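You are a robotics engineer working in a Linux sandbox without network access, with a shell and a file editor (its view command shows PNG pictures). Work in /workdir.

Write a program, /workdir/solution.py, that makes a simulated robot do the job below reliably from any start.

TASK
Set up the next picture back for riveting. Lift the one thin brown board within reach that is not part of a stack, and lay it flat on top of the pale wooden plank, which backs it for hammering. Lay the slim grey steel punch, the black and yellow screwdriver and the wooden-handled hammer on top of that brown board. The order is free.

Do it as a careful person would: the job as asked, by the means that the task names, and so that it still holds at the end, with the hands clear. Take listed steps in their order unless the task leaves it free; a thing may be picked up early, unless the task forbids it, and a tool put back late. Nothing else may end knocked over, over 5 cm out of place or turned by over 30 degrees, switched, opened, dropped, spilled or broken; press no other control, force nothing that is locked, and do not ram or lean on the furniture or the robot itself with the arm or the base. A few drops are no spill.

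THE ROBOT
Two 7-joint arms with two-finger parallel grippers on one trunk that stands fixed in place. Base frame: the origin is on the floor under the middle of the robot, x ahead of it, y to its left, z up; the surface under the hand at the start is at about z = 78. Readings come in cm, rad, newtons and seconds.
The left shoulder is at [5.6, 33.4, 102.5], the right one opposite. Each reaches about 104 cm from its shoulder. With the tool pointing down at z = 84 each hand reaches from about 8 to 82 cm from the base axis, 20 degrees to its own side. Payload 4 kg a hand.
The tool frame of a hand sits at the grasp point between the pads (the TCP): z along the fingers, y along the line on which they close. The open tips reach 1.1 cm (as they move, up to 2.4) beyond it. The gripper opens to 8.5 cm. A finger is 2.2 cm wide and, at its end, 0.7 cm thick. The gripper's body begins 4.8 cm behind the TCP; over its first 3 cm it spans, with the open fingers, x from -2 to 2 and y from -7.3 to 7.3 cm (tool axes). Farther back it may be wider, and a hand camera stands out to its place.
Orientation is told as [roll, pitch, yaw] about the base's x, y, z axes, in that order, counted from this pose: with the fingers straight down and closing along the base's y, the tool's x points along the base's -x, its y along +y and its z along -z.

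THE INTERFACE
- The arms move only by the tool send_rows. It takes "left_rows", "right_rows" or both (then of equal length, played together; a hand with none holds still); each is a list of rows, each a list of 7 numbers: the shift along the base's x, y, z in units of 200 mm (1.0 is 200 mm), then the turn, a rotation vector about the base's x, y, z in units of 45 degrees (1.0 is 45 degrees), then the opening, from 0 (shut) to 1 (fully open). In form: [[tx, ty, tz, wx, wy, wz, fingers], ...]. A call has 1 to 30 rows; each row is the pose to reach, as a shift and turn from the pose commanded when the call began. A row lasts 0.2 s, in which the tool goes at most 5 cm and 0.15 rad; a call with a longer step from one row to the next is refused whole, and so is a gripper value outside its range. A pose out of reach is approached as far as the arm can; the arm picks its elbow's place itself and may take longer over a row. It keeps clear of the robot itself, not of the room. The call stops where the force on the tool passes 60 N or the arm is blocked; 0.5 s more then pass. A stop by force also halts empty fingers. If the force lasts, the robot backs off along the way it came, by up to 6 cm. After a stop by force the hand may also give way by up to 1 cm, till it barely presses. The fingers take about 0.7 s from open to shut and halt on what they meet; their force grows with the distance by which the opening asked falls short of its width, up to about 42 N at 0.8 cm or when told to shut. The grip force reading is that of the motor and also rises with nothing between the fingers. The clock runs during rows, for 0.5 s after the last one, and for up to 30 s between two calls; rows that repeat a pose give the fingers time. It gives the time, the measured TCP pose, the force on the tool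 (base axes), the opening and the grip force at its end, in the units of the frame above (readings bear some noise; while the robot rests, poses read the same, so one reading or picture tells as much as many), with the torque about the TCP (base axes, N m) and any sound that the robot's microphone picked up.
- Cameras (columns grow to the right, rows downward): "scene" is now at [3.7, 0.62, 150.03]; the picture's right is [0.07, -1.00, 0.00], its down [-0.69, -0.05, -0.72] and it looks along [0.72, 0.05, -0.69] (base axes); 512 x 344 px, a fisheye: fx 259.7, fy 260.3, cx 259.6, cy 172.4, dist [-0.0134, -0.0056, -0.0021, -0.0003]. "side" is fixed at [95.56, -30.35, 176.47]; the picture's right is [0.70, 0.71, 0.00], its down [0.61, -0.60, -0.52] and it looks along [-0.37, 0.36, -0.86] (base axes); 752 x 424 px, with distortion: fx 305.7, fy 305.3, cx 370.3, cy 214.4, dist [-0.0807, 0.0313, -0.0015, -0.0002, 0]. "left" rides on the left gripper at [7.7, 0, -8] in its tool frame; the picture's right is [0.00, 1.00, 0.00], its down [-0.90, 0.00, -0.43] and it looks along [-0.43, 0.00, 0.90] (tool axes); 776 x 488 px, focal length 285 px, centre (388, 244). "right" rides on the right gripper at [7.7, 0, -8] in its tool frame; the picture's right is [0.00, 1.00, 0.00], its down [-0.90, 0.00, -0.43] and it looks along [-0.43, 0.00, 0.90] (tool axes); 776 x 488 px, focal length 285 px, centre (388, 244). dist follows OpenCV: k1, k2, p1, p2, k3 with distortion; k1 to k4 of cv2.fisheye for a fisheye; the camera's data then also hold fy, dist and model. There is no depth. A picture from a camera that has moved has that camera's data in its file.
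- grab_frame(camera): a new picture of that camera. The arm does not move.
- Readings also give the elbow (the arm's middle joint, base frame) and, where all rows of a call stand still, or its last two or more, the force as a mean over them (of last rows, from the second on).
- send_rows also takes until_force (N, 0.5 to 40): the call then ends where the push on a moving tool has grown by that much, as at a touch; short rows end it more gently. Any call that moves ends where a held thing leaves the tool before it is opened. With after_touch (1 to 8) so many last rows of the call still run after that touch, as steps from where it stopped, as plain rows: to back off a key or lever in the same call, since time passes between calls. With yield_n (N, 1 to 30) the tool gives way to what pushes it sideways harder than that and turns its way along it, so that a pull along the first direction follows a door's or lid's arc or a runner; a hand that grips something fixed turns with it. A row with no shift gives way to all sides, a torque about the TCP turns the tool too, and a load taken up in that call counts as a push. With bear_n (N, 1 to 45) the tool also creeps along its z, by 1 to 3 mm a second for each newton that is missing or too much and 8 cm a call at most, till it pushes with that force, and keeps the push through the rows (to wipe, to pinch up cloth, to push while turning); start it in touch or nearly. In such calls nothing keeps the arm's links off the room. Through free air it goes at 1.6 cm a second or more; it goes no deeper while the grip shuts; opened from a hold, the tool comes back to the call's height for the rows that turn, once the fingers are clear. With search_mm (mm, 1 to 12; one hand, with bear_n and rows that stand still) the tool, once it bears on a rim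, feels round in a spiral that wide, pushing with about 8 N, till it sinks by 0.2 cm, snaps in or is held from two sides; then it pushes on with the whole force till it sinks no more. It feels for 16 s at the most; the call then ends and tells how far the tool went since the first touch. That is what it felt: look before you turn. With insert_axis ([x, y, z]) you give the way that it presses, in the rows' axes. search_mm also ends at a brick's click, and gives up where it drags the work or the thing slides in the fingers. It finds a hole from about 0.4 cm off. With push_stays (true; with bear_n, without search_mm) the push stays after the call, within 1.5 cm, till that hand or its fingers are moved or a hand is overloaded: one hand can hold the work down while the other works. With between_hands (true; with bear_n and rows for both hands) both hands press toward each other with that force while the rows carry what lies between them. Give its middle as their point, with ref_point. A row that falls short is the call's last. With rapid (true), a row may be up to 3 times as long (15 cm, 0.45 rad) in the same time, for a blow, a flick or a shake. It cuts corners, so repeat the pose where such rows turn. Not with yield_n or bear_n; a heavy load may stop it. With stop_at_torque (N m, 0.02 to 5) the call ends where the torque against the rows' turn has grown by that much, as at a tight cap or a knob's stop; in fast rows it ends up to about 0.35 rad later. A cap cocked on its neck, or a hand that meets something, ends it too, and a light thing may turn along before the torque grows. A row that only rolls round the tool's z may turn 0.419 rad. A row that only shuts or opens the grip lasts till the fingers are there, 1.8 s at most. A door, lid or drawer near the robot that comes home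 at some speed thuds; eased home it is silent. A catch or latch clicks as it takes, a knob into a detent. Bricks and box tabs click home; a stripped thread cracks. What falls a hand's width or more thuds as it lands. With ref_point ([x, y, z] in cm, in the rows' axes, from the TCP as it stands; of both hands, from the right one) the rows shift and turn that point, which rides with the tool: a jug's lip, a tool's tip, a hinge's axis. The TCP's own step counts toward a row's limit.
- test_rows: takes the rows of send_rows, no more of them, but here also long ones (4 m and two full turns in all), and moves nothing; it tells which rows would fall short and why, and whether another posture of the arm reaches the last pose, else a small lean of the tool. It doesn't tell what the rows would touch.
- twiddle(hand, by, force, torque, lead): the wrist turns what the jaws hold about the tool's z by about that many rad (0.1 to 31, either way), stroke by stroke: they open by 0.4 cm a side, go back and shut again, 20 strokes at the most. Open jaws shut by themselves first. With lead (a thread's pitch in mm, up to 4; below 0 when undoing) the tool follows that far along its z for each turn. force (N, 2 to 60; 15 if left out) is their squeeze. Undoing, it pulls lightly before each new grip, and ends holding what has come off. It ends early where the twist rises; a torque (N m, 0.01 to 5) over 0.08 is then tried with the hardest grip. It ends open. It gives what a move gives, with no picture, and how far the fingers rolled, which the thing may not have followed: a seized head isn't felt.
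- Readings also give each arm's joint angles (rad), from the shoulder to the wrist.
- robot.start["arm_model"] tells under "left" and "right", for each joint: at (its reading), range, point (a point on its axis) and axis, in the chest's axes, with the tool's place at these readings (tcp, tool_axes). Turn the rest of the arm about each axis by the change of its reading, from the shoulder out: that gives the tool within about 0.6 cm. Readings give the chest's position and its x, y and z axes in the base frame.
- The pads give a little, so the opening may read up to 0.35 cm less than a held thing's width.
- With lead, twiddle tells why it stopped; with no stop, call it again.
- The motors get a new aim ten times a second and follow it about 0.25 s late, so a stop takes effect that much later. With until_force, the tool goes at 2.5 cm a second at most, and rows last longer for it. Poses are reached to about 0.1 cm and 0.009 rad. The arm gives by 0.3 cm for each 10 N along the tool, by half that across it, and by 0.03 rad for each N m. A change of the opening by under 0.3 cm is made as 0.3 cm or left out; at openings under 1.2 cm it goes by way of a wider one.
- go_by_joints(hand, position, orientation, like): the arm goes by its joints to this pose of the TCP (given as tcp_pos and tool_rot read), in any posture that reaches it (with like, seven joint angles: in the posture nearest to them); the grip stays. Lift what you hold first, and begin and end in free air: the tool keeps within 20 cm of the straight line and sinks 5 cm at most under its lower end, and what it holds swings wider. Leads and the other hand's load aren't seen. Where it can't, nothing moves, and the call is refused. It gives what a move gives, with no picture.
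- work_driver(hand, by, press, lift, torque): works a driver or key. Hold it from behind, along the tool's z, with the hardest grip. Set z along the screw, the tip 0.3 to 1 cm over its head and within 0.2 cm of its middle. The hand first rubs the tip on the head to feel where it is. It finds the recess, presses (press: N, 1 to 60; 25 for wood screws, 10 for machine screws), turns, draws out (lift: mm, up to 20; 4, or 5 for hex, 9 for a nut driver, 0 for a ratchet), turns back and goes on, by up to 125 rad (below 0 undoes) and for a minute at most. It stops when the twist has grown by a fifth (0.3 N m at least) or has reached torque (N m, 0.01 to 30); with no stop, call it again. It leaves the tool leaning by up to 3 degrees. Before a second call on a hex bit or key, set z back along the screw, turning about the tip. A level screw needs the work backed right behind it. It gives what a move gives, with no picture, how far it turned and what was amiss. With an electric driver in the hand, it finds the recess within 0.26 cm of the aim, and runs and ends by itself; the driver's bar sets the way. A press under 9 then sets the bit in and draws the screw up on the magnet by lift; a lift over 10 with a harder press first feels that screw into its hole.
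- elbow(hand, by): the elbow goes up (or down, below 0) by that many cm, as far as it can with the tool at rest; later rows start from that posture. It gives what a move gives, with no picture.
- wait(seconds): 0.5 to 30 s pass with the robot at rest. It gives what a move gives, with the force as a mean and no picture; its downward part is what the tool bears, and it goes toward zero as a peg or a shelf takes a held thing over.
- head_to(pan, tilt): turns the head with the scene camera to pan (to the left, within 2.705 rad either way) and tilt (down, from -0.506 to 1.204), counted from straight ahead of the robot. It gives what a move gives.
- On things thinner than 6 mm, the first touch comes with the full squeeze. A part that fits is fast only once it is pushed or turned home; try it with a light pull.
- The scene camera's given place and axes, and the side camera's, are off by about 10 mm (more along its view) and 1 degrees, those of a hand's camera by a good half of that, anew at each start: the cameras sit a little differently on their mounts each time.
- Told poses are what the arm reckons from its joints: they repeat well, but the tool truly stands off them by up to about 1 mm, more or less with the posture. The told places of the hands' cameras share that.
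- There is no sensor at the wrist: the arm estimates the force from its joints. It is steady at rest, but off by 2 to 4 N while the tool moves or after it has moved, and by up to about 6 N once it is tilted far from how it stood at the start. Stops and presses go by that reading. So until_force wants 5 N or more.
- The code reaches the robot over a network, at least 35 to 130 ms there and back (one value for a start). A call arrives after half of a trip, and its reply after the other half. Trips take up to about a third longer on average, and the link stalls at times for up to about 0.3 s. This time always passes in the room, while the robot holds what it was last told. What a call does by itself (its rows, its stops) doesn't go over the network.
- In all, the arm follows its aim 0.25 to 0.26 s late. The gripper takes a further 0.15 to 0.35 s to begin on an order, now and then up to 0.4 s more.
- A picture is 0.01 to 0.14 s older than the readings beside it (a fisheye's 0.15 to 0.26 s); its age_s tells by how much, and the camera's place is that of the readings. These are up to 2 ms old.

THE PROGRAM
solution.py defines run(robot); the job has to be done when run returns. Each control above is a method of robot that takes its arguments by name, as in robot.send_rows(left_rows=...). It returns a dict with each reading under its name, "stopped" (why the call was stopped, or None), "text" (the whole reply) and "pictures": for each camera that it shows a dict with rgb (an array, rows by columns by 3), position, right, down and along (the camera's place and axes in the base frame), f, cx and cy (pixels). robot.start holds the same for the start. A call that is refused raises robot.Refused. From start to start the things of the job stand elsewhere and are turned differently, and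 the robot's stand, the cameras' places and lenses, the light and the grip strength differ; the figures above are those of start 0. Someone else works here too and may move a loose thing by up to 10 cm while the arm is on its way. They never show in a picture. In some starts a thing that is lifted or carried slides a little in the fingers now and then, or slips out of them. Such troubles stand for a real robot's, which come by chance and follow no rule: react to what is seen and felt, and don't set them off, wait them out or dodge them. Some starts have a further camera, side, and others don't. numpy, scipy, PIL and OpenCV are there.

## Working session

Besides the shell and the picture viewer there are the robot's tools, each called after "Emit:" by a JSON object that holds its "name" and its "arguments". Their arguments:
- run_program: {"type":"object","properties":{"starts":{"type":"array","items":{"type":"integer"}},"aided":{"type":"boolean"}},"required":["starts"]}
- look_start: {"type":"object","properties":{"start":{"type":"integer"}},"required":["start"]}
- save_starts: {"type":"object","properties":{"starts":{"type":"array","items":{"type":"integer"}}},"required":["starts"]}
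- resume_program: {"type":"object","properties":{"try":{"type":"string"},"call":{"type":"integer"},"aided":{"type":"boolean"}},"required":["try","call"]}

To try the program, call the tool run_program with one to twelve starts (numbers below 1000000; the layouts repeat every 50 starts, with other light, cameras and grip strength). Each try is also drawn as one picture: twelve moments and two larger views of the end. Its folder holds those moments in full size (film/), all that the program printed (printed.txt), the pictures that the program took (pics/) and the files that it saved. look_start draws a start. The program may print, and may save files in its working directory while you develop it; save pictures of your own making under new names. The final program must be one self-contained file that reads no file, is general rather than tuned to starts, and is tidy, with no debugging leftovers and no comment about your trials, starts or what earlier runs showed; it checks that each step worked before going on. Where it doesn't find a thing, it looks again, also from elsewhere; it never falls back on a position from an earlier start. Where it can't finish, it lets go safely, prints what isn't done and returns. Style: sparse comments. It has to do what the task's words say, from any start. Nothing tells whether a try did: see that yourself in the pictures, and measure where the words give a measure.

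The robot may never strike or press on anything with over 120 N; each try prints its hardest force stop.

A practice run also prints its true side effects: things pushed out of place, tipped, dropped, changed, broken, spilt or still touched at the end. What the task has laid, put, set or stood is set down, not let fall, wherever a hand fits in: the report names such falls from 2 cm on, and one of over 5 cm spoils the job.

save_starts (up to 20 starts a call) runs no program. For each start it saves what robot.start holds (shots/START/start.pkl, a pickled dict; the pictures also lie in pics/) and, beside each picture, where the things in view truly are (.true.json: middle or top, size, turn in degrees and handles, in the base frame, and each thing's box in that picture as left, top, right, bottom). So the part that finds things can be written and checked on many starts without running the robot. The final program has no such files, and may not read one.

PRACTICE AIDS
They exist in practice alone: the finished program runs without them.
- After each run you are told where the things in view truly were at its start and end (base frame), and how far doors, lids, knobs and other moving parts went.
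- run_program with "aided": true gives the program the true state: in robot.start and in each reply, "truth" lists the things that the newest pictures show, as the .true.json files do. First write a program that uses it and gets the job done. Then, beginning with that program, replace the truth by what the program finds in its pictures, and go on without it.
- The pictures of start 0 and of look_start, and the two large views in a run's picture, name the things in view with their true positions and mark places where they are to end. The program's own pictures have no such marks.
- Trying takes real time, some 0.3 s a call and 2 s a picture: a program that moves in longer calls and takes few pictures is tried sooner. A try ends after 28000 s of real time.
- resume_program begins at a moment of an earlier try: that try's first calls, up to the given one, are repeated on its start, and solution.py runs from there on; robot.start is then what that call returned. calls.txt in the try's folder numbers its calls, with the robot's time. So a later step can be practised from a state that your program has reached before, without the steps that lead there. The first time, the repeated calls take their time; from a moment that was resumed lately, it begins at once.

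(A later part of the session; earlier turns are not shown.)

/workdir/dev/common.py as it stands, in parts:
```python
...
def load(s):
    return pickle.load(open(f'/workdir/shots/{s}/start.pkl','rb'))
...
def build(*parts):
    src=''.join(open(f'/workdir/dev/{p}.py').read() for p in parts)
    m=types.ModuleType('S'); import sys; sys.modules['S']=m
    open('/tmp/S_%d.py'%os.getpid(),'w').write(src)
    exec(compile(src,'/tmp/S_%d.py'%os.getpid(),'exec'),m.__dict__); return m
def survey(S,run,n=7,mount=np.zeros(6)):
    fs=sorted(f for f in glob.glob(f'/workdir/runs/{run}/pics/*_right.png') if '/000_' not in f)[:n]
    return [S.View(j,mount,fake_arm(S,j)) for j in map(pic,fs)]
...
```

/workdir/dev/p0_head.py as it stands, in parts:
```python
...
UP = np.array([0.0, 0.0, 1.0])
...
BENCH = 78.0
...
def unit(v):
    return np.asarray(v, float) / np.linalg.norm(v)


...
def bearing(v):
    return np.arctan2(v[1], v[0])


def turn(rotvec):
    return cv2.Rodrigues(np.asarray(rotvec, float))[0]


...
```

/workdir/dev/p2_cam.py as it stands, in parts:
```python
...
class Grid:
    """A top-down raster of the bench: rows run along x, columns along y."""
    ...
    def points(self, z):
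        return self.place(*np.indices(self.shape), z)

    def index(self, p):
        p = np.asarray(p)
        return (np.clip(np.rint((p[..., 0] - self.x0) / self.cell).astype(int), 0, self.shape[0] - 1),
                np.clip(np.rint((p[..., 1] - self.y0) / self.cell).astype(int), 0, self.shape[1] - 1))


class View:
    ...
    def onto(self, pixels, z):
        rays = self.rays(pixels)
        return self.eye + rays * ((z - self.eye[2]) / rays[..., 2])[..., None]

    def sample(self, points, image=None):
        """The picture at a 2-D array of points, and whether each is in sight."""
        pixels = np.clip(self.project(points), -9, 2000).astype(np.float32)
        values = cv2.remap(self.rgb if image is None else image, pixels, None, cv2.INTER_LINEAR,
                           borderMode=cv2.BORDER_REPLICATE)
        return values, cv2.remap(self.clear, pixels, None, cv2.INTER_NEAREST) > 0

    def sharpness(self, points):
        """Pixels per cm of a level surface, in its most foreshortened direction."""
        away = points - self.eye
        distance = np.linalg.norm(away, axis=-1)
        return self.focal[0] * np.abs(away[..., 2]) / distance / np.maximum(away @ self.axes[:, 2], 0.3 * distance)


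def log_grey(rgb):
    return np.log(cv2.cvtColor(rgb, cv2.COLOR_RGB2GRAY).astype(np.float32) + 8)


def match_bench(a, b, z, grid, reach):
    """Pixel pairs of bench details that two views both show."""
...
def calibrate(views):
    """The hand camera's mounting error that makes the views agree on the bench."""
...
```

Emit:
{"name": "run_program", "arguments": {"starts": [12,13,14,18,19,20,24,25,28,32,35,39]}}

```text
start 12: the program ran to its end; ended at 56 s after 46 calls; force stops 0; side effects: none; picture: runs/009_start12/film.png
truly, at the start (base frame, cm): work board middle [72.0, 23.0, 87.4], turned -90.0 degrees; scrap plank middle [39.1, 19.3, 78.6], turned -89.0 degrees; nail punch middle [65.7, -10.0, 78.5], turned 16.0 degrees; screwdriver middle [91.1, -18.7, 78.9], turned 65.0 degrees; hammer middle [71.6, -19.6, 79.2], turned -173.0 degrees; hand cleaner tub middle [72.0, 23.0, 82.5], turned -90.0 degrees; picture hanger ring middle [72.1, -0.7, 78.1], turned to -2.9 degrees (shut 0.0, open 100.0); picture hanger middle [71.3, 0.7, 78.1], turned -150.0 degrees; ink pad middle [64.0, 59.0, 78.8], turned -90.0 degrees
truly, at the end (base frame, cm): work board middle [72.0, 23.0, 87.4], turned -90.0 degrees; scrap plank middle [39.1, 19.3, 78.6], turned -89.0 degrees; nail punch middle [65.7, -10.0, 78.5], turned 16.0 degrees; screwdriver middle [91.1, -18.7, 78.9], turned 65.0 degrees; hammer middle [71.6, -19.6, 79.2], turned -173.0 degrees; picture hanger ring middle [72.1, -0.7, 78.1], turned to -2.9 degrees (shut 0.0, open 100.0); picture hanger middle [71.3, 0.7, 78.1], turned -150.0 degrees; picture hanger middle [90.0, -34.7, 79.3], turned 147.0 degrees; picture hanger ring middle [90.6, -35.7, 80.0], turned to 26.7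 degrees (shut 0.0, open 100.0); picture hanger ring middle [91.2, -35.8, 79.6], turned to 26.6 degrees (shut 0.0, open 100.0); picture hanger middle [91.9, -36.0, 79.8], turned -90.0 degrees; picture hanger middle [91.4, -36.0, 79.4], turned 83.0 degrees; picture hanger ring middle [90.4, -37.3, 80.1], turned to 29.5 degrees (shut 0.0, open 100.0); picture hanger middle [90.3, -37.2, 79.6], turned 166.0 degrees; picture hanger middle [88.5, -37.2, 79.2], turned -125.0 degrees; picture hanger ring middle [88.9, -37.5, 79.4], turned to 5.9 degrees (shut 0.0, open 100.0)
truly, parts that move: picture hanger ring turns from 0 (shut) to 100 (open) degrees: -2.9 at the start, -2.9 to -2.9 on the way, -2.9 at the end; picture hanger ring turns from 0 (shut) to 100 (open) degrees: 26.7 at the start, 26.7 to 26.7 on the way, 26.7 at the end; picture hanger ring turns from 0 (shut) to 100 (open) degrees: 29.5 at the start, 29.5 to 29.5 on the way, 29.5 at the end; picture hanger ring turns from 0 (shut) to 100 (open) degrees: 5.9 at the start, 5.9 to 5.9 on the way, 5.9 at the end; picture hanger ring turns from 0 (shut) to 100 (open) degrees: -2.9 at the start, -2.9 to -2.9 on the way, -2.9 at the end; picture hanger ring turns from 0 (shut) to 100 (open) degrees: 26.6 at the start, 26.6 to 26.6 on the way, 26.6 at the end

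start 13: the program ran to its end; ended at 51 s after 48 calls; force stops 0; side effects: none; picture: runs/009_start13/film.png
truly, at the start (base frame, cm): work board middle [72.0, 23.0, 87.4], turned -90.0 degrees; scrap plank middle [41.7, 29.7, 78.6], turned -69.0 degrees; nail punch middle [61.1, -10.7, 78.5], turned -25.0 degrees; screwdriver middle [57.1, -24.0, 78.9], turned 132.0 degrees; hammer middle [90.3, 0.8, 79.2], turned -15.0 degrees; paint brush middle [39.0, 80.0, 78.8], turned -82.0 degrees; picture hanger middle [71.3, 0.7, 78.1], turned -150.0 degrees; glue bottle middle [39.0, 96.0, 86.7], turned -80.0 degrees
truly, at the end (base frame, cm): work board middle [72.0, 23.0, 87.4], turned -90.0 degrees; scrap plank middle [41.7, 29.7, 78.6], turned -69.0 degrees; nail punch middle [61.1, -10.7, 78.5], turned -25.0 degrees; screwdriver middle [57.1, -24.0, 78.9], turned 132.0 degrees; hammer middle [90.3, 0.8, 79.2], turned -15.0 degrees; picture hanger ring middle [72.1, -0.7, 78.1], turned to -2.9 degrees (shut 0.0, open 100.0); picture hanger middle [71.3, 0.7, 78.1], turned -150.0 degrees; picture hanger ring middle [90.6, -35.7, 80.0], turned to 26.7 degrees (shut 0.0, open 100.0); picture hanger ring middle [91.2, -35.8, 79.6], turned to 26.6 degrees (shut 0.0, open 100.0); picture hanger middle [91.9, -36.0, 79.8], turned -90.0 degrees; picture hanger middle [91.4, -36.0, 79.4], turned 83.0 degrees; picture hanger ring middle [90.4, -37.3, 80.1], turned to 29.5 degrees (shut 0.0, open 100.0); picture hanger middle [90.3, -37.2, 79.6], turned 166.0 degrees; picture hanger middle [88.5, -37.2, 79.2], turned -125.0 degrees; picture hanger ring middle [88.9, -37.5, 79.4], turned to 5.9 degrees (shut 0.0, open 100.0); picture hanger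 middle [90.4, -38.0, 79.7], turned -106.0 degrees
truly, parts that move: picture hanger ring turns from 0 (shut) to 100 (open) degrees: -2.9 at the start, -2.9 to -2.9 on the way, -2.9 at the end; picture hanger ring turns from 0 (shut) to 100 (open) degrees: 26.7 at the start, 26.7 to 26.7 on the way, 26.7 at the end; picture hanger ring turns from 0 (shut) to 100 (open) degrees: 5.9 at the start, 5.9 to 5.9 on the way, 5.9 at the end; picture hanger ring turns from 0 (shut) to 100 (open) degrees: 29.5 at the start, 29.5 to 29.5 on the way, 29.5 at the end; picture hanger ring turns from 0 (shut) to 100 (open) degrees: -2.9 at the start, -2.9 to -2.9 on the way, -2.9 at the end; picture hanger ring turns from 0 (shut) to 100 (open) degrees: 26.6 at the start, 26.6 to 26.6 on the way, 26.6 at the end

start 14: the program ran to its end; ended at 47 s after 46 calls; force stops 0; side effects: none; picture: runs/009_start14/film.png
truly, at the start (base frame, cm): work board middle [72.0, 18.0, 87.4], turned -90.0 degrees; scrap plank middle [43.8, 21.4, 78.6], turned 17.0 degrees; nail punch middle [42.5, -7.5, 78.5], turned 162.0 degrees; screwdriver middle [95.4, -19.1, 78.9], turned 2.0 degrees; hammer middle [75.7, 4.8, 79.2], turned -173.0 degrees; ink pad middle [64.0, 54.0, 78.8], turned -90.0 degrees; hand cleaner tub middle [72.0, 18.0, 82.5], turned -90.0 degrees; picture hanger ring middle [72.1, -5.7, 78.1], turned to -2.9 degrees (shut 0.0, open 100.0); picture hanger middle [71.3, -4.3, 78.1], turned -150.0 degrees; tile shard middle [79.1, 45.3, 77.5], turned -90.0 degrees; mortar lump middle [79.7, 52.4, 78.3], turned -90.0 degrees; mortar lump middle [84.5, 45.9, 77.8], turned -90.0 degrees
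truly, at the end (base frame, cm): work board middle [72.0, 18.0, 87.4], turned -90.0 degrees; scrap plank middle [43.8, 21.4, 78.6], turned 17.0 degrees; nail punch middle [42.5, -7.5, 78.5], turned 162.0 degrees; screwdriver middle [95.4, -19.1, 78.9], turned 2.0 degrees; hammer middle [75.7, 4.8, 79.2], turned -173.0 degrees; picture hanger ring middle [72.1, -5.7, 78.1], turned to -2.9 degrees (shut 0.0, open 100.0); picture hanger middle [71.3, -4.3, 78.1], turned -150.0 degrees; hand cleaner tub middle [72.0, 18.0, 82.5], turned -90.0 degrees; tile shard middle [91.2, 16.7, 77.5], turned -90.0 degrees; paint brush middle [39.0, 75.0, 78.8], turned -82.0 degrees; picture hanger middle [90.0, -39.7, 79.3], turned 147.0 degrees; picture hanger ring middle [90.6, -40.7, 80.0], turned to 26.7 degrees (shut 0.0, open 100.0); picture hanger middle [91.9, -41.0, 79.8], turned -90.0 degrees; picture hanger middle [91.4, -41.0, 79.4], turned 83.0 degrees; glue bottle middle [39.0, 91.0, 86.7], turned -80.0 degrees; mortar crumb middle [83.7, 25.9, 77.6], turned -90.0 degrees
truly, parts that move: picture hanger ring turns from 0 (shut) to 100 (open) degrees: -2.9 at the start, -2.9 to -2.9 on the way, -2.9 at the end; picture hanger ring turns from 0 (shut) to 100 (open) degrees: 26.7 at the start, 26.7 to 26.7 on the way, 26.7 at the end; picture hanger ring turns from 0 (shut) to 100 (open) degrees: 29.5 at the start, 29.5 to 29.5 on the way, 29.5 at the end; picture hanger ring turns from 0 (shut) to 100 (open) degrees: 5.9 at the start, 5.9 to 5.9 on the way, 5.9 at the end; picture hanger ring turns from 0 (shut) to 100 (open) degrees: -6.9 at the start, -6.9 to -6.9 on the way, -6.9 at the end; picture hanger ring turns from 0 (shut) to 100 (open) degrees: -2.9 at the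 start, -2.9 to -2.9 on the way, -2.9 at the end

start 18: the program ran to its end; ended at 48 s after 46 calls; force stops 0; side effects: none; picture: runs/009_start18/film.png
truly, at the start (base frame, cm): work board middle [72.0, 23.0, 87.4], turned -90.0 degrees; scrap plank middle [45.4, 25.7, 78.6], turned 83.0 degrees; nail punch middle [69.0, -24.4, 78.5], turned -79.0 degrees; screwdriver middle [94.2, -3.7, 78.9], turned 61.0 degrees; hammer middle [74.5, 10.3, 79.2], turned -4.0 degrees; hand cleaner tub middle [72.0, 23.0, 82.5], turned -90.0 degrees; ink pad middle [64.0, 59.0, 78.8], turned -90.0 degrees
truly, at the end (base frame, cm): work board middle [72.0, 23.0, 87.4], turned -90.0 degrees; scrap plank middle [45.4, 25.7, 78.6], turned 83.0 degrees; nail punch middle [69.0, -24.4, 78.5], turned -79.0 degrees; screwdriver middle [94.2, -3.7, 78.9], turned 61.0 degrees; hammer middle [74.5, 10.3, 79.2], turned -4.0 degrees; picture hanger ring middle [72.1, -0.7, 78.1], turned to -2.9 degrees (shut 0.0, open 100.0); picture hanger middle [71.3, 0.7, 78.1], turned -150.0 degrees; picture hanger ring middle [90.6, -35.7, 80.0], turned to 26.7 degrees (shut 0.0, open 100.0); picture hanger ring middle [91.2, -35.8, 79.6], turned to 26.6 degrees (shut 0.0, open 100.0); picture hanger middle [91.9, -36.0, 79.8], turned -90.0 degrees; picture hanger middle [91.4, -36.0, 79.4], turned 83.0 degrees; picture hanger ring middle [90.4, -37.3, 80.1], turned to 29.5 degrees (shut 0.0, open 100.0); picture hanger middle [90.3, -37.2, 79.6], turned 166.0 degrees; picture hanger middle [88.5, -37.2, 79.2], turned -125.0 degrees; picture hanger ring middle [88.9, -37.5, 79.4], turned to 5.9 degrees (shut 0.0, open 100.0); picture hanger middle [90.4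, -38.0, 79.7], turned -106.0 degrees
truly, parts that move: picture hanger ring turns from 0 (shut) to 100 (open) degrees: -2.9 at the start, -2.9 to -2.9 on the way, -2.9 at the end; picture hanger ring turns from 0 (shut) to 100 (open) degrees: 26.7 at the start, 26.7 to 26.7 on the way, 26.7 at the end; picture hanger ring turns from 0 (shut) to 100 (open) degrees: -6.9 at the start, -6.9 to -6.9 on the way, -6.9 at the end; picture hanger ring turns from 0 (shut) to 100 (open) degrees: 29.5 at the start, 29.5 to 29.5 on the way, 29.5 at the end; picture hanger ring turns from 0 (shut) to 100 (open) degrees: 5.9 at the start, 5.9 to 5.9 on the way, 5.9 at the end; picture hanger ring turns from 0 (shut) to 100 (open) degrees: -2.9 at the start, -2.9 to -2.9 on the way, -2.9 at the end; picture hanger ring turns from 0 (shut) to 100 (open) degrees: 26.6 at the start, 26.6 to 26.6 on the way, 26.6 at the end

start 19: the program ran to its end; ended at 54 s after 48 calls; force stops 0; side effects: none; picture: runs/009_start19/film.png
truly, at the start (base frame, cm): work board middle [72.0, 23.0, 87.4], turned -90.0 degrees; scrap plank middle [41.1, 33.9, 78.6], turned 162.0 degrees; nail punch middle [36.4, -10.2, 78.5], turned 35.0 degrees; screwdriver middle [97.0, -21.4, 78.9], turned 40.0 degrees; hammer middle [85.8, 3.3, 79.2], turned 83.0 degrees; hand cleaner tub middle [72.0, 23.0, 82.5], turned -90.0 degrees; picture hanger middle [71.3, 0.7, 78.1], turned -150.0 degrees
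truly, at the end (base frame, cm): work board middle [72.0, 23.0, 87.4], turned -90.0 degrees; scrap plank middle [41.1, 33.9, 78.6], turned 162.0 degrees; nail punch middle [36.4, -10.2, 78.5], turned 35.0 degrees; screwdriver middle [97.0, -21.4, 78.9], turned 40.0 degrees; hammer middle [85.8, 3.3, 79.2], turned 83.0 degrees; picture hanger ring middle [72.1, -0.7, 78.1], turned to -2.9 degrees (shut 0.0, open 100.0); picture hanger middle [71.3, 0.7, 78.1], turned -150.0 degrees; picture hanger ring middle [90.6, -35.7, 80.0], turned to 26.7 degrees (shut 0.0, open 100.0); picture hanger ring middle [91.2, -35.8, 79.6], turned to 26.6 degrees (shut 0.0, open 100.0); picture hanger middle [91.9, -36.0, 79.8], turned -90.0 degrees; picture hanger middle [91.4, -36.0, 79.4], turned 83.0 degrees; picture hanger ring middle [90.4, -37.3, 80.1], turned to 29.5 degrees (shut 0.0, open 100.0); picture hanger middle [90.3, -37.2, 79.6], turned 166.0 degrees; picture hanger middle [90.6, -37.3, 79.3], turned 156.0 degrees; picture hanger middle [88.5, -37.2, 79.2], turned -125.0 degrees; picture hanger ring middle [88.9, -37.5, 79.4], turned to 5.9 degrees (shut 0.0, open 100.0)
truly, parts that move: picture hanger ring turns from 0 (shut) to 100 (open) degrees: -2.9 at the start, -2.9 to -2.9 on the way, -2.9 at the end; picture hanger ring turns from 0 (shut) to 100 (open) degrees: 26.7 at the start, 26.7 to 26.7 on the way, 26.7 at the end; picture hanger ring turns from 0 (shut) to 100 (open) degrees: -6.9 at the start, -6.9 to -6.9 on the way, -6.9 at the end; picture hanger ring turns from 0 (shut) to 100 (open) degrees: 29.5 at the start, 29.5 to 29.5 on the way, 29.5 at the end; picture hanger ring turns from 0 (shut) to 100 (open) degrees: 5.9 at the start, 5.9 to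 5.9 on the way, 5.9 at the end; picture hanger ring turns from 0 (shut) to 100 (open) degrees: -2.9 at the start, -2.9 to -2.9 on the way, -2.9 at the end; picture hanger ring turns from 0 (shut) to 100 (open) degrees: 26.6 at the start, 26.6 to 26.6 on the way, 26.6 at the end

start 20: the program ran to its end; ended at 45 s after 46 calls; force stops 0; side effects: none; picture: runs/009_start20/film.png
truly, at the start (base frame, cm): work board middle [77.0, 18.0, 87.4], turned -90.0 degrees; scrap plank middle [50.5, -3.4, 78.6], turned -23.0 degrees; nail punch middle [38.4, -27.9, 78.5], turned 17.0 degrees; screwdriver middle [64.9, -37.4, 78.9], turned -128.0 degrees; hammer middle [95.1, -6.0, 79.2], turned 168.0 degrees; paint brush middle [44.0, 75.0, 78.8], turned -82.0 degrees; glue bottle middle [44.0, 91.0, 86.7], turned -80.0 degrees
truly, at the end (base frame, cm): work board middle [77.0, 18.0, 87.4], turned -90.0 degrees; scrap plank middle [50.5, -3.4, 78.6], turned -23.0 degrees; nail punch middle [38.4, -27.9, 78.5], turned 17.0 degrees; screwdriver middle [64.9, -37.4, 78.9], turned -128.0 degrees; hammer middle [95.1, -6.0, 79.2], turned 168.0 degrees; picture hanger ring middle [77.1, -5.7, 78.1], turned to -2.9 degrees (shut 0.0, open 100.0); picture hanger middle [76.3, -4.3, 78.1], turned -150.0 degrees; hand cleaner tub middle [77.0, 18.0, 82.5], turned -90.0 degrees; tile shard middle [96.2, 16.7, 77.5], turned -90.0 degrees; paint brush middle [44.0, 75.0, 78.8], turned -82.0 degrees; picture hanger middle [95.0, -39.7, 79.3], turned 147.0 degrees; picture hanger ring middle [95.6, -40.7, 80.0], turned to 26.7 degrees (shut 0.0, open 100.0); picture hanger middle [96.9, -41.0, 79.8], turned -90.0 degrees; picture hanger ring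 middle [95.4, -42.3, 80.1], turned to 29.5 degrees (shut 0.0, open 100.0); picture hanger middle [95.3, -42.2, 79.6], turned 166.0 degrees; picture hanger middle [93.5, -42.2, 79.2], turned -125.0 degrees
truly, parts that move: picture hanger ring turns from 0 (shut) to 100 (open) degrees: -2.9 at the start, -2.9 to -2.9 on the way, -2.9 at the end; picture hanger ring turns from 0 (shut) to 100 (open) degrees: 26.7 at the start, 26.7 to 26.7 on the way, 26.7 at the end; picture hanger ring turns from 0 (shut) to 100 (open) degrees: 5.9 at the start, 5.9 to 5.9 on the way, 5.9 at the end; picture hanger ring turns from 0 (shut) to 100 (open) degrees: 29.5 at the start, 29.5 to 29.5 on the way, 29.5 at the end; picture hanger ring turns from 0 (shut) to 100 (open) degrees: -2.9 at the start, -2.9 to -2.9 on the way, -2.9 at the end

start 24: the program ran to its end; ended at 51 s after 48 calls; force stops 0; side effects: none; picture: runs/009_start24/film.png
truly, at the start (base frame, cm): work board middle [67.0, 23.0, 87.4], turned -90.0 degrees; scrap plank middle [35.0, 37.6, 78.6], turned -65.0 degrees; nail punch middle [46.1, -18.9, 78.5], turned -97.0 degrees; screwdriver middle [86.3, -21.2, 78.9], turned 141.0 degrees; hammer middle [76.3, -0.1, 79.2], turned -88.0 degrees; hand cleaner tub middle [67.0, 23.0, 82.5], turned -90.0 degrees; picture hanger middle [66.3, 0.7, 78.1], turned -150.0 degrees; ink pad middle [59.0, 59.0, 78.8], turned -90.0 degrees
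truly, at the end (base frame, cm): work board middle [67.0, 23.0, 87.4], turned -90.0 degrees; scrap plank middle [35.0, 37.6, 78.6], turned -65.0 degrees; nail punch middle [46.1, -18.9, 78.5], turned -97.0 degrees; screwdriver middle [86.3, -21.2, 78.9], turned 141.0 degrees; hammer middle [76.3, -0.1, 79.2], turned -88.0 degrees; picture hanger ring middle [85.6, -35.7, 80.0], turned to 26.7 degrees (shut 0.0, open 100.0); picture hanger middle [86.9, -36.0, 79.8], turned -90.0 degrees; picture hanger ring middle [86.2, -35.8, 79.6], turned to 26.6 degrees (shut 0.0, open 100.0); picture hanger middle [86.3, -35.2, 78.8], turned -51.0 degrees; picture hanger middle [86.4, -36.0, 79.4], turned 83.0 degrees; picture hanger ring middle [85.4, -37.3, 80.1], turned to 29.5 degrees (shut 0.0, open 100.0); picture hanger middle [85.3, -37.2, 79.6], turned 166.0 degrees; picture hanger middle [85.6, -37.3, 79.3], turned 156.0 degrees; picture hanger middle [85.4, -38.0, 79.7], turned -106.0 degrees; paint brush middle [34.0, 80.0, 78.8], turned -82.0 degrees; tile shard middle [86.2, 21.7, 77.5], turned -90.0 degrees
truly, parts that move: picture hanger ring turns from 0 (shut) to 100 (open) degrees: -2.9 at the start, -2.9 to -2.9 on the way, -2.9 at the end; picture hanger ring turns from 0 (shut) to 100 (open) degrees: 26.7 at the start, 26.7 to 26.7 on the way, 26.7 at the end; picture hanger ring turns from 0 (shut) to 100 (open) degrees: -6.9 at the start, -6.9 to -6.9 on the way, -6.9 at the end; picture hanger ring turns from 0 (shut) to 100 (open) degrees: 29.5 at the start, 29.5 to 29.5 on the way, 29.5 at the end; picture hanger ring turns from 0 (shut) to 100 (open) degrees: 5.9 at the start, 5.9 to 5.9 on the way, 5.9 at the end; picture hanger ring turns from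 0 (shut) to 100 (open) degrees: -2.9 at the start, -2.9 to -2.9 on the way, -2.9 at the end; picture hanger ring turns from 0 (shut) to 100 (open) degrees: 26.6 at the start, 26.6 to 26.6 on the way, 26.6 at the end

start 25: the program ran to its end; ended at 54 s after 48 calls; force stops 0; side effects: none; picture: runs/009_start25/film.png
truly, at the start (base frame, cm): work board middle [72.0, 23.0, 87.4], turned -90.0 degrees; scrap plank middle [41.9, 22.6, 78.6], turned -94.0 degrees; nail punch middle [42.1, -23.2, 78.5], turned 49.0 degrees; screwdriver middle [102.6, -2.4, 78.9], turned 35.0 degrees; hammer middle [50.2, -0.9, 79.2], turned 171.0 degrees; hand cleaner tub middle [72.0, 23.0, 82.5], turned -90.0 degrees; picture hanger middle [71.3, 0.7, 78.1], turned -150.0 degrees
truly, at the end (base frame, cm): work board middle [72.0, 23.0, 87.4], turned -90.0 degrees; scrap plank middle [41.9, 22.6, 78.6], turned -94.0 degrees; nail punch middle [42.1, -23.2, 78.5], turned 49.0 degrees; screwdriver middle [102.6, -2.4, 78.9], turned 35.0 degrees; hammer middle [50.2, -0.9, 79.2], turned 171.0 degrees; picture hanger ring middle [72.1, -0.7, 78.1], turned to -2.9 degrees (shut 0.0, open 100.0); picture hanger middle [71.3, 0.7, 78.1], turned -150.0 degrees; picture hanger ring middle [90.6, -35.7, 80.0], turned to 26.7 degrees (shut 0.0, open 100.0); picture hanger ring middle [91.2, -35.8, 79.6], turned to 26.6 degrees (shut 0.0, open 100.0); picture hanger middle [91.9, -36.0, 79.8], turned -90.0 degrees; picture hanger middle [91.4, -36.0, 79.4], turned 83.0 degrees; picture hanger ring middle [90.4, -37.3, 80.1], turned to 29.5 degrees (shut 0.0, open 100.0); picture hanger middle [90.3, -37.2, 79.6], turned 166.0 degrees; picture hanger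 middle [88.5, -37.2, 79.2], turned -125.0 degrees; picture hanger ring middle [88.9, -37.5, 79.4], turned to 5.9 degrees (shut 0.0, open 100.0); picture hanger middle [90.4, -38.0, 79.7], turned -106.0 degrees
truly, parts that move: picture hanger ring turns from 0 (shut) to 100 (open) degrees: -2.9 at the start, -2.9 to -2.9 on the way, -2.9 at the end; picture hanger ring turns from 0 (shut) to 100 (open) degrees: 26.7 at the start, 26.7 to 26.7 on the way, 26.7 at the end; picture hanger ring turns from 0 (shut) to 100 (open) degrees: -6.9 at the start, -6.9 to -6.9 on the way, -6.9 at the end; picture hanger ring turns from 0 (shut) to 100 (open) degrees: 29.5 at the start, 29.5 to 29.5 on the way, 29.5 at the end; picture hanger ring turns from 0 (shut) to 100 (open) degrees: 5.9 at the start, 5.9 to 5.9 on the way, 5.9 at the end; picture hanger ring turns from 0 (shut) to 100 (open) degrees: -2.9 at the start, -2.9 to -2.9 on the way, -2.9 at the end; picture hanger ring turns from 0 (shut) to 100 (open) degrees: 26.6 at the start, 26.6 to 26.6 on the way, 26.6 at the end

start 28: the program ran to its end; ended at 50 s after 46 calls; force stops 0; side effects: none; picture: runs/009_start28/film.png
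truly, at the start (base frame, cm): work board middle [72.0, 23.0, 87.4], turned -90.0 degrees; scrap plank middle [43.0, 31.5, 78.6], turned 175.0 degrees; nail punch middle [39.8, 0.0, 78.5], turned 160.0 degrees; screwdriver middle [61.9, -34.4, 78.9], turned -47.0 degrees; hammer middle [62.9, -12.4, 79.2], turned -160.0 degrees; hand cleaner tub middle [72.0, 23.0, 82.5], turned -90.0 degrees; picture hanger middle [71.3, 0.7, 78.1], turned -150.0 degrees; ink pad middle [64.0, 59.0, 78.8], turned -90.0 degrees
truly, at the end (base frame, cm): work board middle [72.0, 23.0, 87.4], turned -90.0 degrees; scrap plank middle [43.0, 31.5, 78.6], turned 175.0 degrees; nail punch middle [39.8, 0.0, 78.5], turned 160.0 degrees; screwdriver middle [61.9, -34.4, 78.9], turned -47.0 degrees; hammer middle [62.9, -12.4, 79.2], turned -160.0 degrees; picture hanger ring middle [72.1, -0.7, 78.1], turned to -2.9 degrees (shut 0.0, open 100.0); picture hanger middle [71.3, 0.7, 78.1], turned -150.0 degrees; picture hanger ring middle [90.6, -35.7, 80.0], turned to 26.7 degrees (shut 0.0, open 100.0); picture hanger ring middle [91.2, -35.8, 79.6], turned to 26.6 degrees (shut 0.0, open 100.0); picture hanger middle [91.9, -36.0, 79.8], turned -90.0 degrees; picture hanger middle [91.4, -36.0, 79.4], turned 83.0 degrees; picture hanger ring middle [90.4, -37.3, 80.1], turned to 29.5 degrees (shut 0.0, open 100.0); picture hanger middle [90.3, -37.2, 79.6], turned 166.0 degrees; picture hanger middle [88.5, -37.2, 79.2], turned -125.0 degrees; picture hanger ring middle [88.9, -37.5, 79.4], turned to 5.9 degrees (shut 0.0, open 100.0); picture hanger middle [90.4, -38.0, 79.7], turned -106.0 degrees
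truly, parts that move: picture hanger ring turns from 0 (shut) to 100 (open) degrees: -2.9 at the start, -2.9 to -2.9 on the way, -2.9 at the end; picture hanger ring turns from 0 (shut) to 100 (open) degrees: 26.7 at the start, 26.7 to 26.7 on the way, 26.7 at the end; picture hanger ring turns from 0 (shut) to 100 (open) degrees: -6.9 at the start, -6.9 to -6.9 on the way, -6.9 at the end; picture hanger ring turns from 0 (shut) to 100 (open) degrees: 29.5 at the start, 29.5 to 29.5 on the way, 29.5 at the end; picture hanger ring turns from 0 (shut) to 100 (open) degrees: 5.9 at the start, 5.9 to 5.9 on the way, 5.9 at the end; picture hanger ring turns from 0 (shut) to 100 (open) degrees: -2.9 at the start, -2.9 to -2.9 on the way, -2.9 at the end; picture hanger ring turns from 0 (shut) to 100 (open) degrees: 26.6 at the start, 26.6 to 26.6 on the way, 26.6 at the end

start 32: the program ran to its end; ended at 48 s after 46 calls; force stops 0; side effects: none; picture: runs/009_start32/film.png
truly, at the start (base frame, cm): work board middle [72.0, 23.0, 87.4], turned -90.0 degrees; scrap plank middle [39.5, 24.3, 78.6], turned -180.0 degrees; nail punch middle [34.6, -23.9, 78.5], turned 178.0 degrees; screwdriver middle [63.2, -31.1, 78.9], turned 166.0 degrees; hammer middle [83.2, 2.7, 79.2], turned 78.0 degrees; hand cleaner tub middle [72.0, 23.0, 82.5], turned -90.0 degrees; picture hanger middle [71.3, 0.7, 78.1], turned -150.0 degrees
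truly, at the end (base frame, cm): work board middle [72.0, 23.0, 87.4], turned -90.0 degrees; scrap plank middle [39.5, 24.3, 78.6], turned -180.0 degrees; nail punch middle [34.6, -23.9, 78.5], turned 178.0 degrees; screwdriver middle [63.2, -31.1, 78.9], turned 166.0 degrees; hammer middle [83.2, 2.7, 79.2], turned 78.0 degrees; picture hanger ring middle [72.1, -0.7, 78.1], turned to -2.9 degrees (shut 0.0, open 100.0); picture hanger middle [71.3, 0.7, 78.1], turned -150.0 degrees; picture hanger ring middle [90.6, -35.7, 80.0], turned to 26.7 degrees (shut 0.0, open 100.0); picture hanger ring middle [91.2, -35.8, 79.6], turned to 26.6 degrees (shut 0.0, open 100.0); picture hanger middle [91.9, -36.0, 79.8], turned -90.0 degrees; picture hanger middle [91.4, -36.0, 79.4], turned 83.0 degrees; picture hanger ring middle [90.4, -37.3, 80.1], turned to 29.5 degrees (shut 0.0, open 100.0); picture hanger middle [90.3, -37.2, 79.6], turned 166.0 degrees; picture hanger middle [88.5, -37.2, 79.2], turned -125.0 degrees; picture hanger ring middle [88.9, -37.5, 79.4], turned to 5.9 degrees (shut 0.0, open 100.0); picture hanger middle [90.4, -38.0, 79.7], turned -106.0 degrees
truly, parts that move: picture hanger ring turns from 0 (shut) to 100 (open) degrees: -2.9 at the start, -2.9 to -2.9 on the way, -2.9 at the end; picture hanger ring turns from 0 (shut) to 100 (open) degrees: 26.7 at the start, 26.7 to 26.7 on the way, 26.7 at the end; picture hanger ring turns from 0 (shut) to 100 (open) degrees: -6.9 at the start, -6.9 to -6.9 on the way, -6.9 at the end; picture hanger ring turns from 0 (shut) to 100 (open) degrees: 29.5 at the start, 29.5 to 29.5 on the way, 29.5 at the end; picture hanger ring turns from 0 (shut) to 100 (open) degrees: 5.9 at the start, 5.9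 to 5.9 on the way, 5.9 at the end; picture hanger ring turns from 0 (shut) to 100 (open) degrees: -2.9 at the start, -2.9 to -2.9 on the way, -2.9 at the end; picture hanger ring turns from 0 (shut) to 100 (open) degrees: 26.6 at the start, 26.6 to 26.6 on the way, 26.6 at the end

start 35: the program ran to its end; ended at 52 s after 48 calls; force stops 0; side effects: none; picture: runs/009_start35/film.png
truly, at the start (base frame, cm): work board middle [67.0, 23.0, 87.4], turned -90.0 degrees; scrap plank middle [34.8, 36.3, 78.6], turned -76.0 degrees; nail punch middle [27.2, -18.4, 78.5], turned -51.0 degrees; screwdriver middle [89.1, -5.8, 78.9], turned -5.0 degrees; hammer middle [94.1, -18.0, 79.2], turned 3.0 degrees; hand cleaner tub middle [67.0, 23.0, 82.5], turned -90.0 degrees; picture hanger middle [66.3, 0.7, 78.1], turned -150.0 degrees; ink pad middle [59.0, 59.0, 78.8], turned -90.0 degrees; tile shard middle [74.1, 50.3, 77.5], turned -90.0 degrees
truly, at the end (base frame, cm): work board middle [67.0, 23.0, 87.4], turned -90.0 degrees; scrap plank middle [34.8, 36.3, 78.6], turned -76.0 degrees; nail punch middle [27.2, -18.4, 78.5], turned -51.0 degrees; screwdriver middle [89.1, -5.8, 78.9], turned -5.0 degrees; hammer middle [94.1, -18.0, 79.2], turned 3.0 degrees; picture hanger ring middle [67.1, -0.7, 78.1], turned to -2.9 degrees (shut 0.0, open 100.0); picture hanger ring middle [85.6, -35.7, 80.0], turned to 26.7 degrees (shut 0.0, open 100.0); picture hanger middle [86.9, -36.0, 79.8], turned -90.0 degrees; picture hanger ring middle [86.2, -35.8, 79.6], turned to 26.6 degrees (shut 0.0, open 100.0); picture hanger middle [86.3, -35.2, 78.8], turned -51.0 degrees; picture hanger middle [86.4, -36.0, 79.4], turned 83.0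 degrees; picture hanger ring middle [85.4, -37.3, 80.1], turned to 29.5 degrees (shut 0.0, open 100.0); picture hanger middle [85.3, -37.2, 79.6], turned 166.0 degrees; paint brush middle [34.0, 80.0, 78.8], turned -82.0 degrees; tile shard middle [86.2, 21.7, 77.5], turned -90.0 degrees; picture hanger middle [87.5, -38.0, 79.0], turned -138.0 degrees
truly, parts that move: picture hanger ring turns from 0 (shut) to 100 (open) degrees: -2.9 at the start, -2.9 to -2.9 on the way, -2.9 at the end; picture hanger ring turns from 0 (shut) to 100 (open) degrees: 26.7 at the start, 26.7 to 26.7 on the way, 26.7 at the end; picture hanger ring turns from 0 (shut) to 100 (open) degrees: -6.9 at the start, -6.9 to -6.9 on the way, -6.9 at the end; picture hanger ring turns from 0 (shut) to 100 (open) degrees: 29.5 at the start, 29.5 to 29.5 on the way, 29.5 at the end; picture hanger ring turns from 0 (shut) to 100 (open) degrees: 5.9 at the start, 5.9 to 5.9 on the way, 5.9 at the end; picture hanger ring turns from 0 (shut) to 100 (open) degrees: -2.9 at the start, -2.9 to -2.9 on the way, -2.9 at the end; picture hanger ring turns from 0 (shut) to 100 (open) degrees: 26.6 at the start, 26.6 to 26.6 on the way, 26.6 at the end

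start 39: the program ran to its end; ended at 50 s after 46 calls; force stops 0; side effects: none; picture: runs/009_start39/film.png
truly, at the start (base frame, cm): work board middle [72.0, 23.0, 87.4], turned -90.0 degrees; scrap plank middle [36.6, 43.0, 78.6], turned -91.0 degrees; nail punch middle [40.0, -44.2, 78.5], turned -94.0 degrees; screwdriver middle [99.1, -2.9, 78.9], turned 87.0 degrees; hammer middle [62.8, -11.0, 79.2], turned 97.0 degrees; hand cleaner tub middle [72.0, 23.0, 82.5], turned -90.0 degrees; ink pad middle [64.0, 59.0, 78.8], turned -90.0 degrees
truly, at the end (base frame, cm): work board middle [72.0, 23.0, 87.4], turned -90.0 degrees; scrap plank middle [36.6, 43.0, 78.6], turned -91.0 degrees; nail punch middle [40.0, -44.2, 78.5], turned -94.0 degrees; screwdriver middle [99.1, -2.9, 78.9], turned 87.0 degrees; hammer middle [62.8, -11.0, 79.2], turned 97.0 degrees; picture hanger ring middle [72.1, -0.7, 78.1], turned to -2.9 degrees (shut 0.0, open 100.0); picture hanger middle [71.3, 0.7, 78.1], turned -150.0 degrees; picture hanger ring middle [90.6, -35.7, 80.0], turned to 26.7 degrees (shut 0.0, open 100.0); picture hanger ring middle [91.2, -35.8, 79.6], turned to 26.6 degrees (shut 0.0, open 100.0); picture hanger middle [91.9, -36.0, 79.8], turned -90.0 degrees; picture hanger middle [91.4, -36.0, 79.4], turned 83.0 degrees; picture hanger ring middle [90.4, -37.3, 80.1], turned to 29.5 degrees (shut 0.0, open 100.0); picture hanger middle [90.3, -37.2, 79.6], turned 166.0 degrees; picture hanger middle [88.5, -37.2, 79.2], turned -125.0 degrees; picture hanger ring middle [88.9, -37.5, 79.4], turned to 5.9 degrees (shut 0.0, open 100.0); picture hanger middle [90.4, -38.0, 79.7], turned -106.0 degrees
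truly, parts that move: picture hanger ring turns from 0 (shut) to 100 (open) degrees: -2.9 at the start, -2.9 to -2.9 on the way, -2.9 at the end; picture hanger ring turns from 0 (shut) to 100 (open) degrees: 26.7 at the start, 26.7 to 26.7 on the way, 26.7 at the end; picture hanger ring turns from 0 (shut) to 100 (open) degrees: -6.9 at the start, -6.9 to -6.9 on the way, -6.9 at the end; picture hanger ring turns from 0 (shut) to 100 (open) degrees: 29.5 at the start, 29.5 to 29.5 on the way, 29.5 at the end; picture hanger ring turns from 0 (shut) to 100 (open) degrees: 5.9 at the start, 5.9 to 5.9 on the way, 5.9 at the end; picture hanger ring turns from 0 (shut) to 100 (open) degrees: -2.9 at the start, -2.9 to -2.9 on the way, -2.9 at the end; picture hanger ring turns from 0 (shut) to 100 (open) degrees: 26.6 at the start, 26.6 to 26.6 on the way, 26.6 at the end
```

```bash
cd /workdir/dev && cat >> common.py <<'E'
NEW=[12,13,14,18,19,20,24,25,28,32,35,39]
def views(S,s):
    C=pickle.load(open('/workdir/dev/cal.pkl','rb'))
    return survey(S,f'009_start{s}',18,C[s]) if s in NEW else survey(S,f'006_start{s}',7,C[s])
E
cat > calall.py <<'E'
from common import *
import time
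S=build('p0_head','p1_arm','p2_cam')
out={}
for s in list(range(12))+NEW:
    V=survey(S,f'009_start{s}',18)[::2] if s in NEW else survey(S,f'006_start{s}')
    t=time.time(); out[s]=S.calibrate(V)
    if s in NEW: print(s,out[s][:3],out[s][3:]/S.DEG,'%.1f'%(time.time()-t))
pickle.dump(out,open('cal.pkl','wb'))
E
python calall.py
cat > p3a_stereo.py <<'E'


def raised_points(a, b, cell=0.15, radius=42.0):
    """Points above the bench, from two views a short level step apart."""
    step = b.eye - a.eye
    axes = turn(UP * bearing(step))
    middle = a.onto(a.centre - [0, 60], BENCH) + step / 2
    ticks = np.arange(-radius, radius, cell)
    flat = np.stack(np.meshgrid(ticks, ticks), -1) @ axes[:, :2].T + middle * [1, 1, 0] + UP * BENCH
    (ia, oka), (ib, okb) = a.sample(flat), b.sample(flat)
    ga, gb = (cv2.GaussianBlur(log_grey(i), (0, 0), 0.7) for i in (ia, ib))
    gb += np.median((ga - gb)[oka & okb])
    matcher = cv2.StereoSGBM_create(-6, 48, 5, 200, 2400, 1, 31, 12, 60, 1, cv2.StereoSGBM_MODE_HH4)
    shift = matcher.compute(*(np.uint8(np.clip((g - 2.2) * 75, 0, 255)) for g in (ga, gb))).astype(np.float32) / 16
    row, col = np.indices(ga.shape, np.float32)
    unlike = lambda other: cv2.blur(cv2.Sobel(ga - other, -1, 1, 0) ** 2, (7, 7))
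    sound = (unlike(gb) > 4 * unlike(cv2.remap(gb, col - shift, row, cv2.INTER_LINEAR)) + 0.02) & (shift > 0)
    visible = oka & okb & (cv2.remap(okb.astype(np.uint8), col - shift, row, cv2.INTER_NEAREST) > 0)
    sound &= ndimage.binary_erosion(visible, iterations=4) & (a.sharpness(flat) > 3.2)
    share = shift[sound] * cell / (shift[sound] * cell + np.linalg.norm(step))
    return flat[sound] + (a.eye - flat[sound]) * share[:, None]
E
cat > stest.py <<'E'
from common import *
import time,sys
S=build('p0_head','p1_arm','p2_cam','p3a_stereo')
g=S.Grid(15,120,-70,75,0.3); ims=[]
for s in map(int,sys.argv[1:]):
    V=views(S,s); t=time.time()
    P=np.vstack([S.raised_points(V[i],V[i+1]) for i in range(0,18,2)]); print(len(P),time.time()-t)
    G=g.points(78.); best=np.zeros(g.shape); im=np.zeros((*g.shape,3),np.uint8)
    for v in V:
        c,ok=v.sample(G); sh=v.sharpness(G)*ok; im[sh>best]=c[sh>best]; best=np.maximum(best,sh)
    H=np.zeros(g.shape); P=P[P[:,2]>78.9]; np.maximum.at(H,g.index(P),P[:,2]-78)
    col=cv2.applyColorMap(np.uint8(np.clip(H*18,0,255)),cv2.COLORMAP_JET); im=im[...,::-1].copy(); im[H>0]=col[H>0]
    ims.append(im[::-1,::-1])
cv2.imwrite('a.png',np.vstack([np.hstack(ims[i:i+3]) for i in range(0,len(ims),3)]))
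E
python stest.py 12 13 14 18 19 20 24 25 28
```

```text
12 [-0.57 -0.05  0.14] [0.49 0.02 0.16] 5.3
13 [0.26 0.23 0.09] [-0.08  0.51  0.19] 5.2
14 [-0.05 -0.65 -0.05] [-0.11 -0.05 -0.05] 5.5
18 [0.5  0.21 0.29] [-0.63 -1.03  0.09] 5.1
19 [ 0.31 -0.42  1.11] [ 0.33  0.28 -0.19] 5.5
20 [ 0.31 -0.01  0.28] [ 0.08  0.58 -0.17] 5.3
24 [-0.33 -0.35 -0.36] [ 0.51  0.34 -0.06] 5.4
25 [ 0.11  0.03 -0.08] [ 0.34 -0.13 -0.66] 5.1
28 [-0.62 -0.07 -0.24] [ 0.53  0.42 -0.16] 5.0
32 [0.08 0.32 0.38] [-0.36 -0.19 -0.01] 5.8
35 [-0.  -0.2 -0.1] [-0.22 -0.29 -0.11] 5.2
39 [-0.14  0.49 -0.58] [-0.94  0.56  0.25] 5.7
101231 0.5805354118347168
73075 0.59940505027771
66270 0.6102418899536133
47977 0.6301193237304688
82410 0.6028435230255127
87230 0.6086564064025879
77099 0.60617995262146
64346 0.5681235790252686
89156 0.6027317047119141
```

View /workdir/dev/a.png

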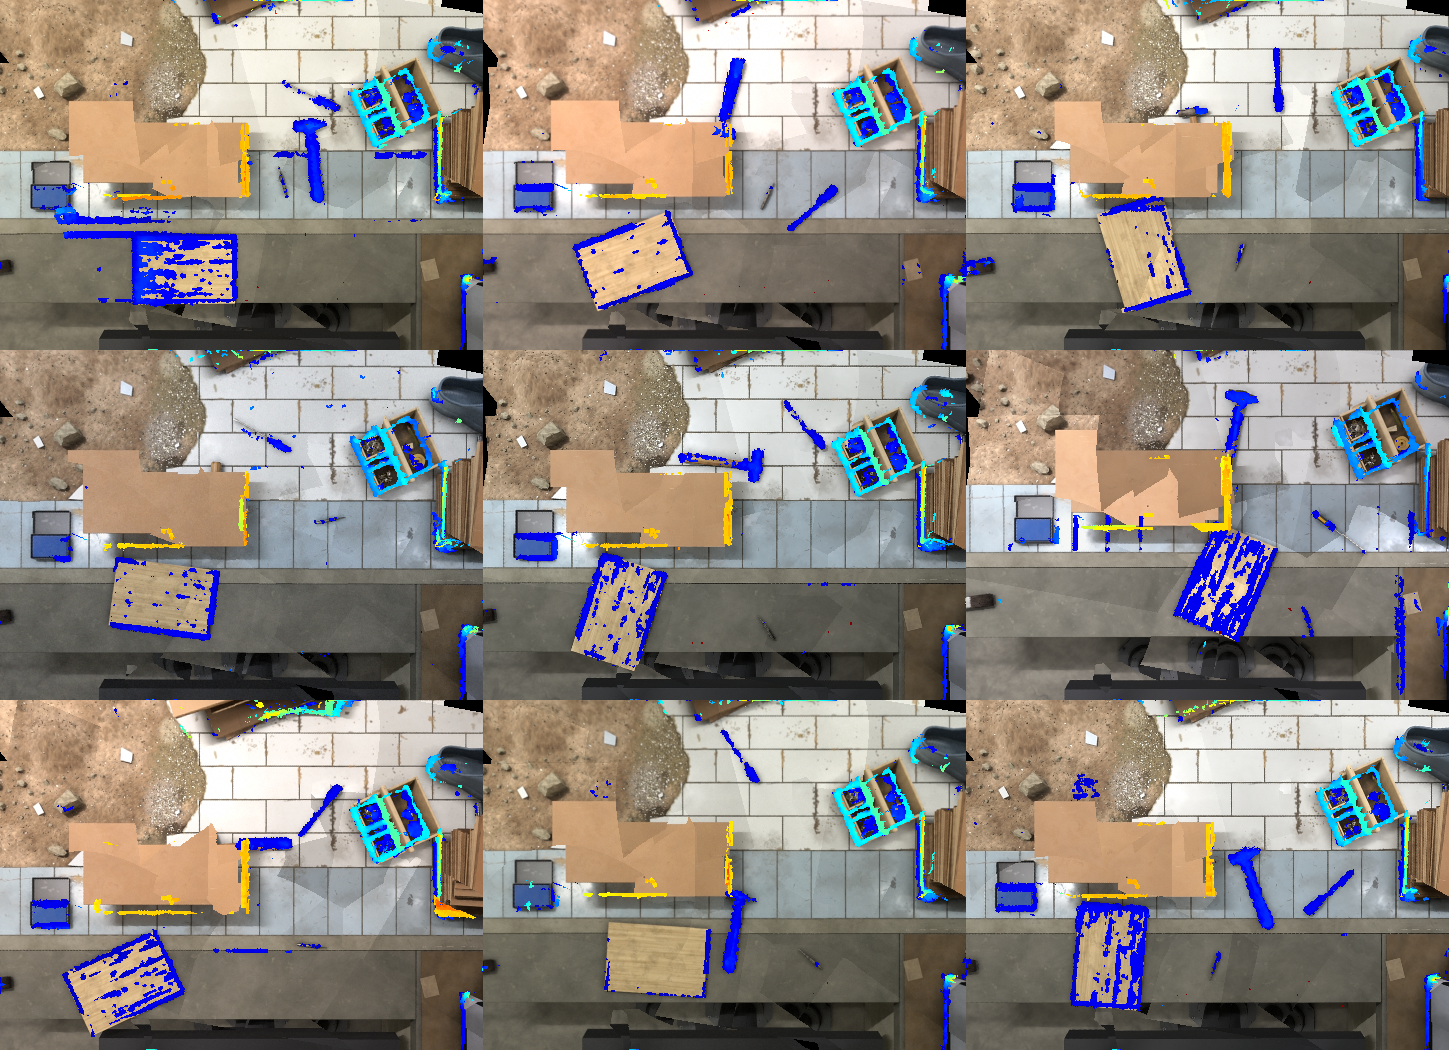

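```bash
cd /workdir/dev && cat > stest2.py <<'E'
from common import *
S=build('p0_head','p1_arm','p2_cam')
g=S.Grid(22,112,-56,64,0.15)
for s in [12,20,25,13,18]:
    V=views(S,s); fs=sorted(f for f in glob.glob(f'/workdir/runs/009_start{s}/pics/*_right.json') if '/000_' not in f)
    print(s)
    for i in range(0,18,2):
        m=S.match_bench(V[i],V[i+1],78.,g,0.6); d=(V[i].onto(m[:,0],78.)-V[i+1].onto(m[:,1],78.))[:,:2]
        u=S.unit((V[i+1].eye-V[i].eye)[:2])
        print('  %d n%d along %.2f across %.2f'%(i//2,len(m),np.median(d@u),np.median(d@[-u[1],u[0]])),[json.load(open(fs[k])).get('age_s') for k in (i,i+1)],end=';')
    print()
E
python stest2.py; cat ../runs/009_start12/pics/$(ls ../runs/009_start12/pics | grep right.json | sed -n 3p) | tr -d ' \n'
```

```text
12
  0 n30 along 0.12 across -0.07 [0.114, 0.094];  1 n27 along 0.02 across 0.03 [0.11, 0.09];  2 n21 along 0.22 across -0.13 [0.105, 0.092];  3 n59 along -0.17 across 0.06 [0.117, 0.114];  4 n93 along 0.00 across 0.04 [0.107, 0.092];  5 n39 along 0.06 across -0.02 [0.106, 0.093];  6 n38 along 0.00 across -0.01 [0.112, 0.115];  7 n77 along -0.01 across -0.04 [0.111, 0.09];  8 n105 along -0.09 across -0.00 [0.095, 0.106];
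20
  0 n49 along 0.07 across 0.09 [0.108, 0.091];  1 n14 along 0.16 across -0.00 [0.078, 0.1];  2 n12 along 0.02 across 0.21 [0.098, 0.097];  3 n53 along -0.37 across 0.28 [0.094, 0.1];  4 n83 along -0.09 across 0.05 [0.106, 0.095];  5 n37 along 0.02 across 0.07 [0.092, 0.098];  6 n27 along 0.02 across 0.06 [0.11, 0.082];  7 n73 along -0.23 across -0.08 [0.105, 0.104];  8 n93 along -0.05 across 0.00 [0.099, 0.081];
25
  0 n39 along -0.05 across 0.03 [0.11, 0.104];  1 n34 along 0.04 across -0.10 [0.123, 0.13];  2 n27 along 0.05 across 0.05 [0.124, 0.108];  3 n67 along -0.30 across -0.25 [0.102, 0.126];  4 n86 along -0.06 across -0.19 [0.129, 0.123];  5 n35 along -0.07 across 0.01 [0.111, 0.114];  6 n42 along 0.01 across 0.01 [0.114, 0.126];  7 n60 along 0.01 across -0.00 [0.122, 0.12];  8 n105 along -0.11 across 0.01 [0.113, 0.112];
13
  0 n27 along 0.01 across 0.01 [0.029, 0.041];  1 n26 along -0.02 across -0.02 [0.027, 0.033];  2 n21 along -0.00 across -0.00 [0.035, 0.017];  3 n75 along 0.01 across 0.03 [0.024, 0.017];  4 n80 along -0.03 across -0.03 [0.039, 0.042];  5 n40 along 0.00 across -0.02 [0.02, 0.046];  6 n33 along 0.02 across 0.06 [0.02, 0.018];  7 n53 along 0.03 across -0.02 [0.032, 0.021];  8 n107 along -0.11 across 0.00 [0.039, 0.047];
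18
  0 n23 along -0.03 across 0.04 [0.12, 0.109];  1 n35 along -0.01 across 0.08 [0.122, 0.113];  2 n21 along 0.10 across -0.08 [0.094, 0.108];  3 n58 along -0.18 across 0.14 [0.098, 0.123];  4 n97 along 0.02 across 0.02 [0.109, 0.108];  5 n35 along -0.23 across 0.03 [0.106, 0.115];  6 n36 along -0.05 across -0.01 [0.114, 0.116];  7 n75 along -0.15 across -0.15 [0.12, 0.102];  8 n102 along -0.12 across 0.00 [0.116, 0.091];
{"position":[41.04,-27.52,117.19],"right":[0.5783,0.8158,-0.0074],"down":[0.788,-0.5561,0.2641],"along":[0.2114,-0.1586,-0.9645],"f":285.0,"cx":388.0,"cy":244.0,"age_s":0.094}
```

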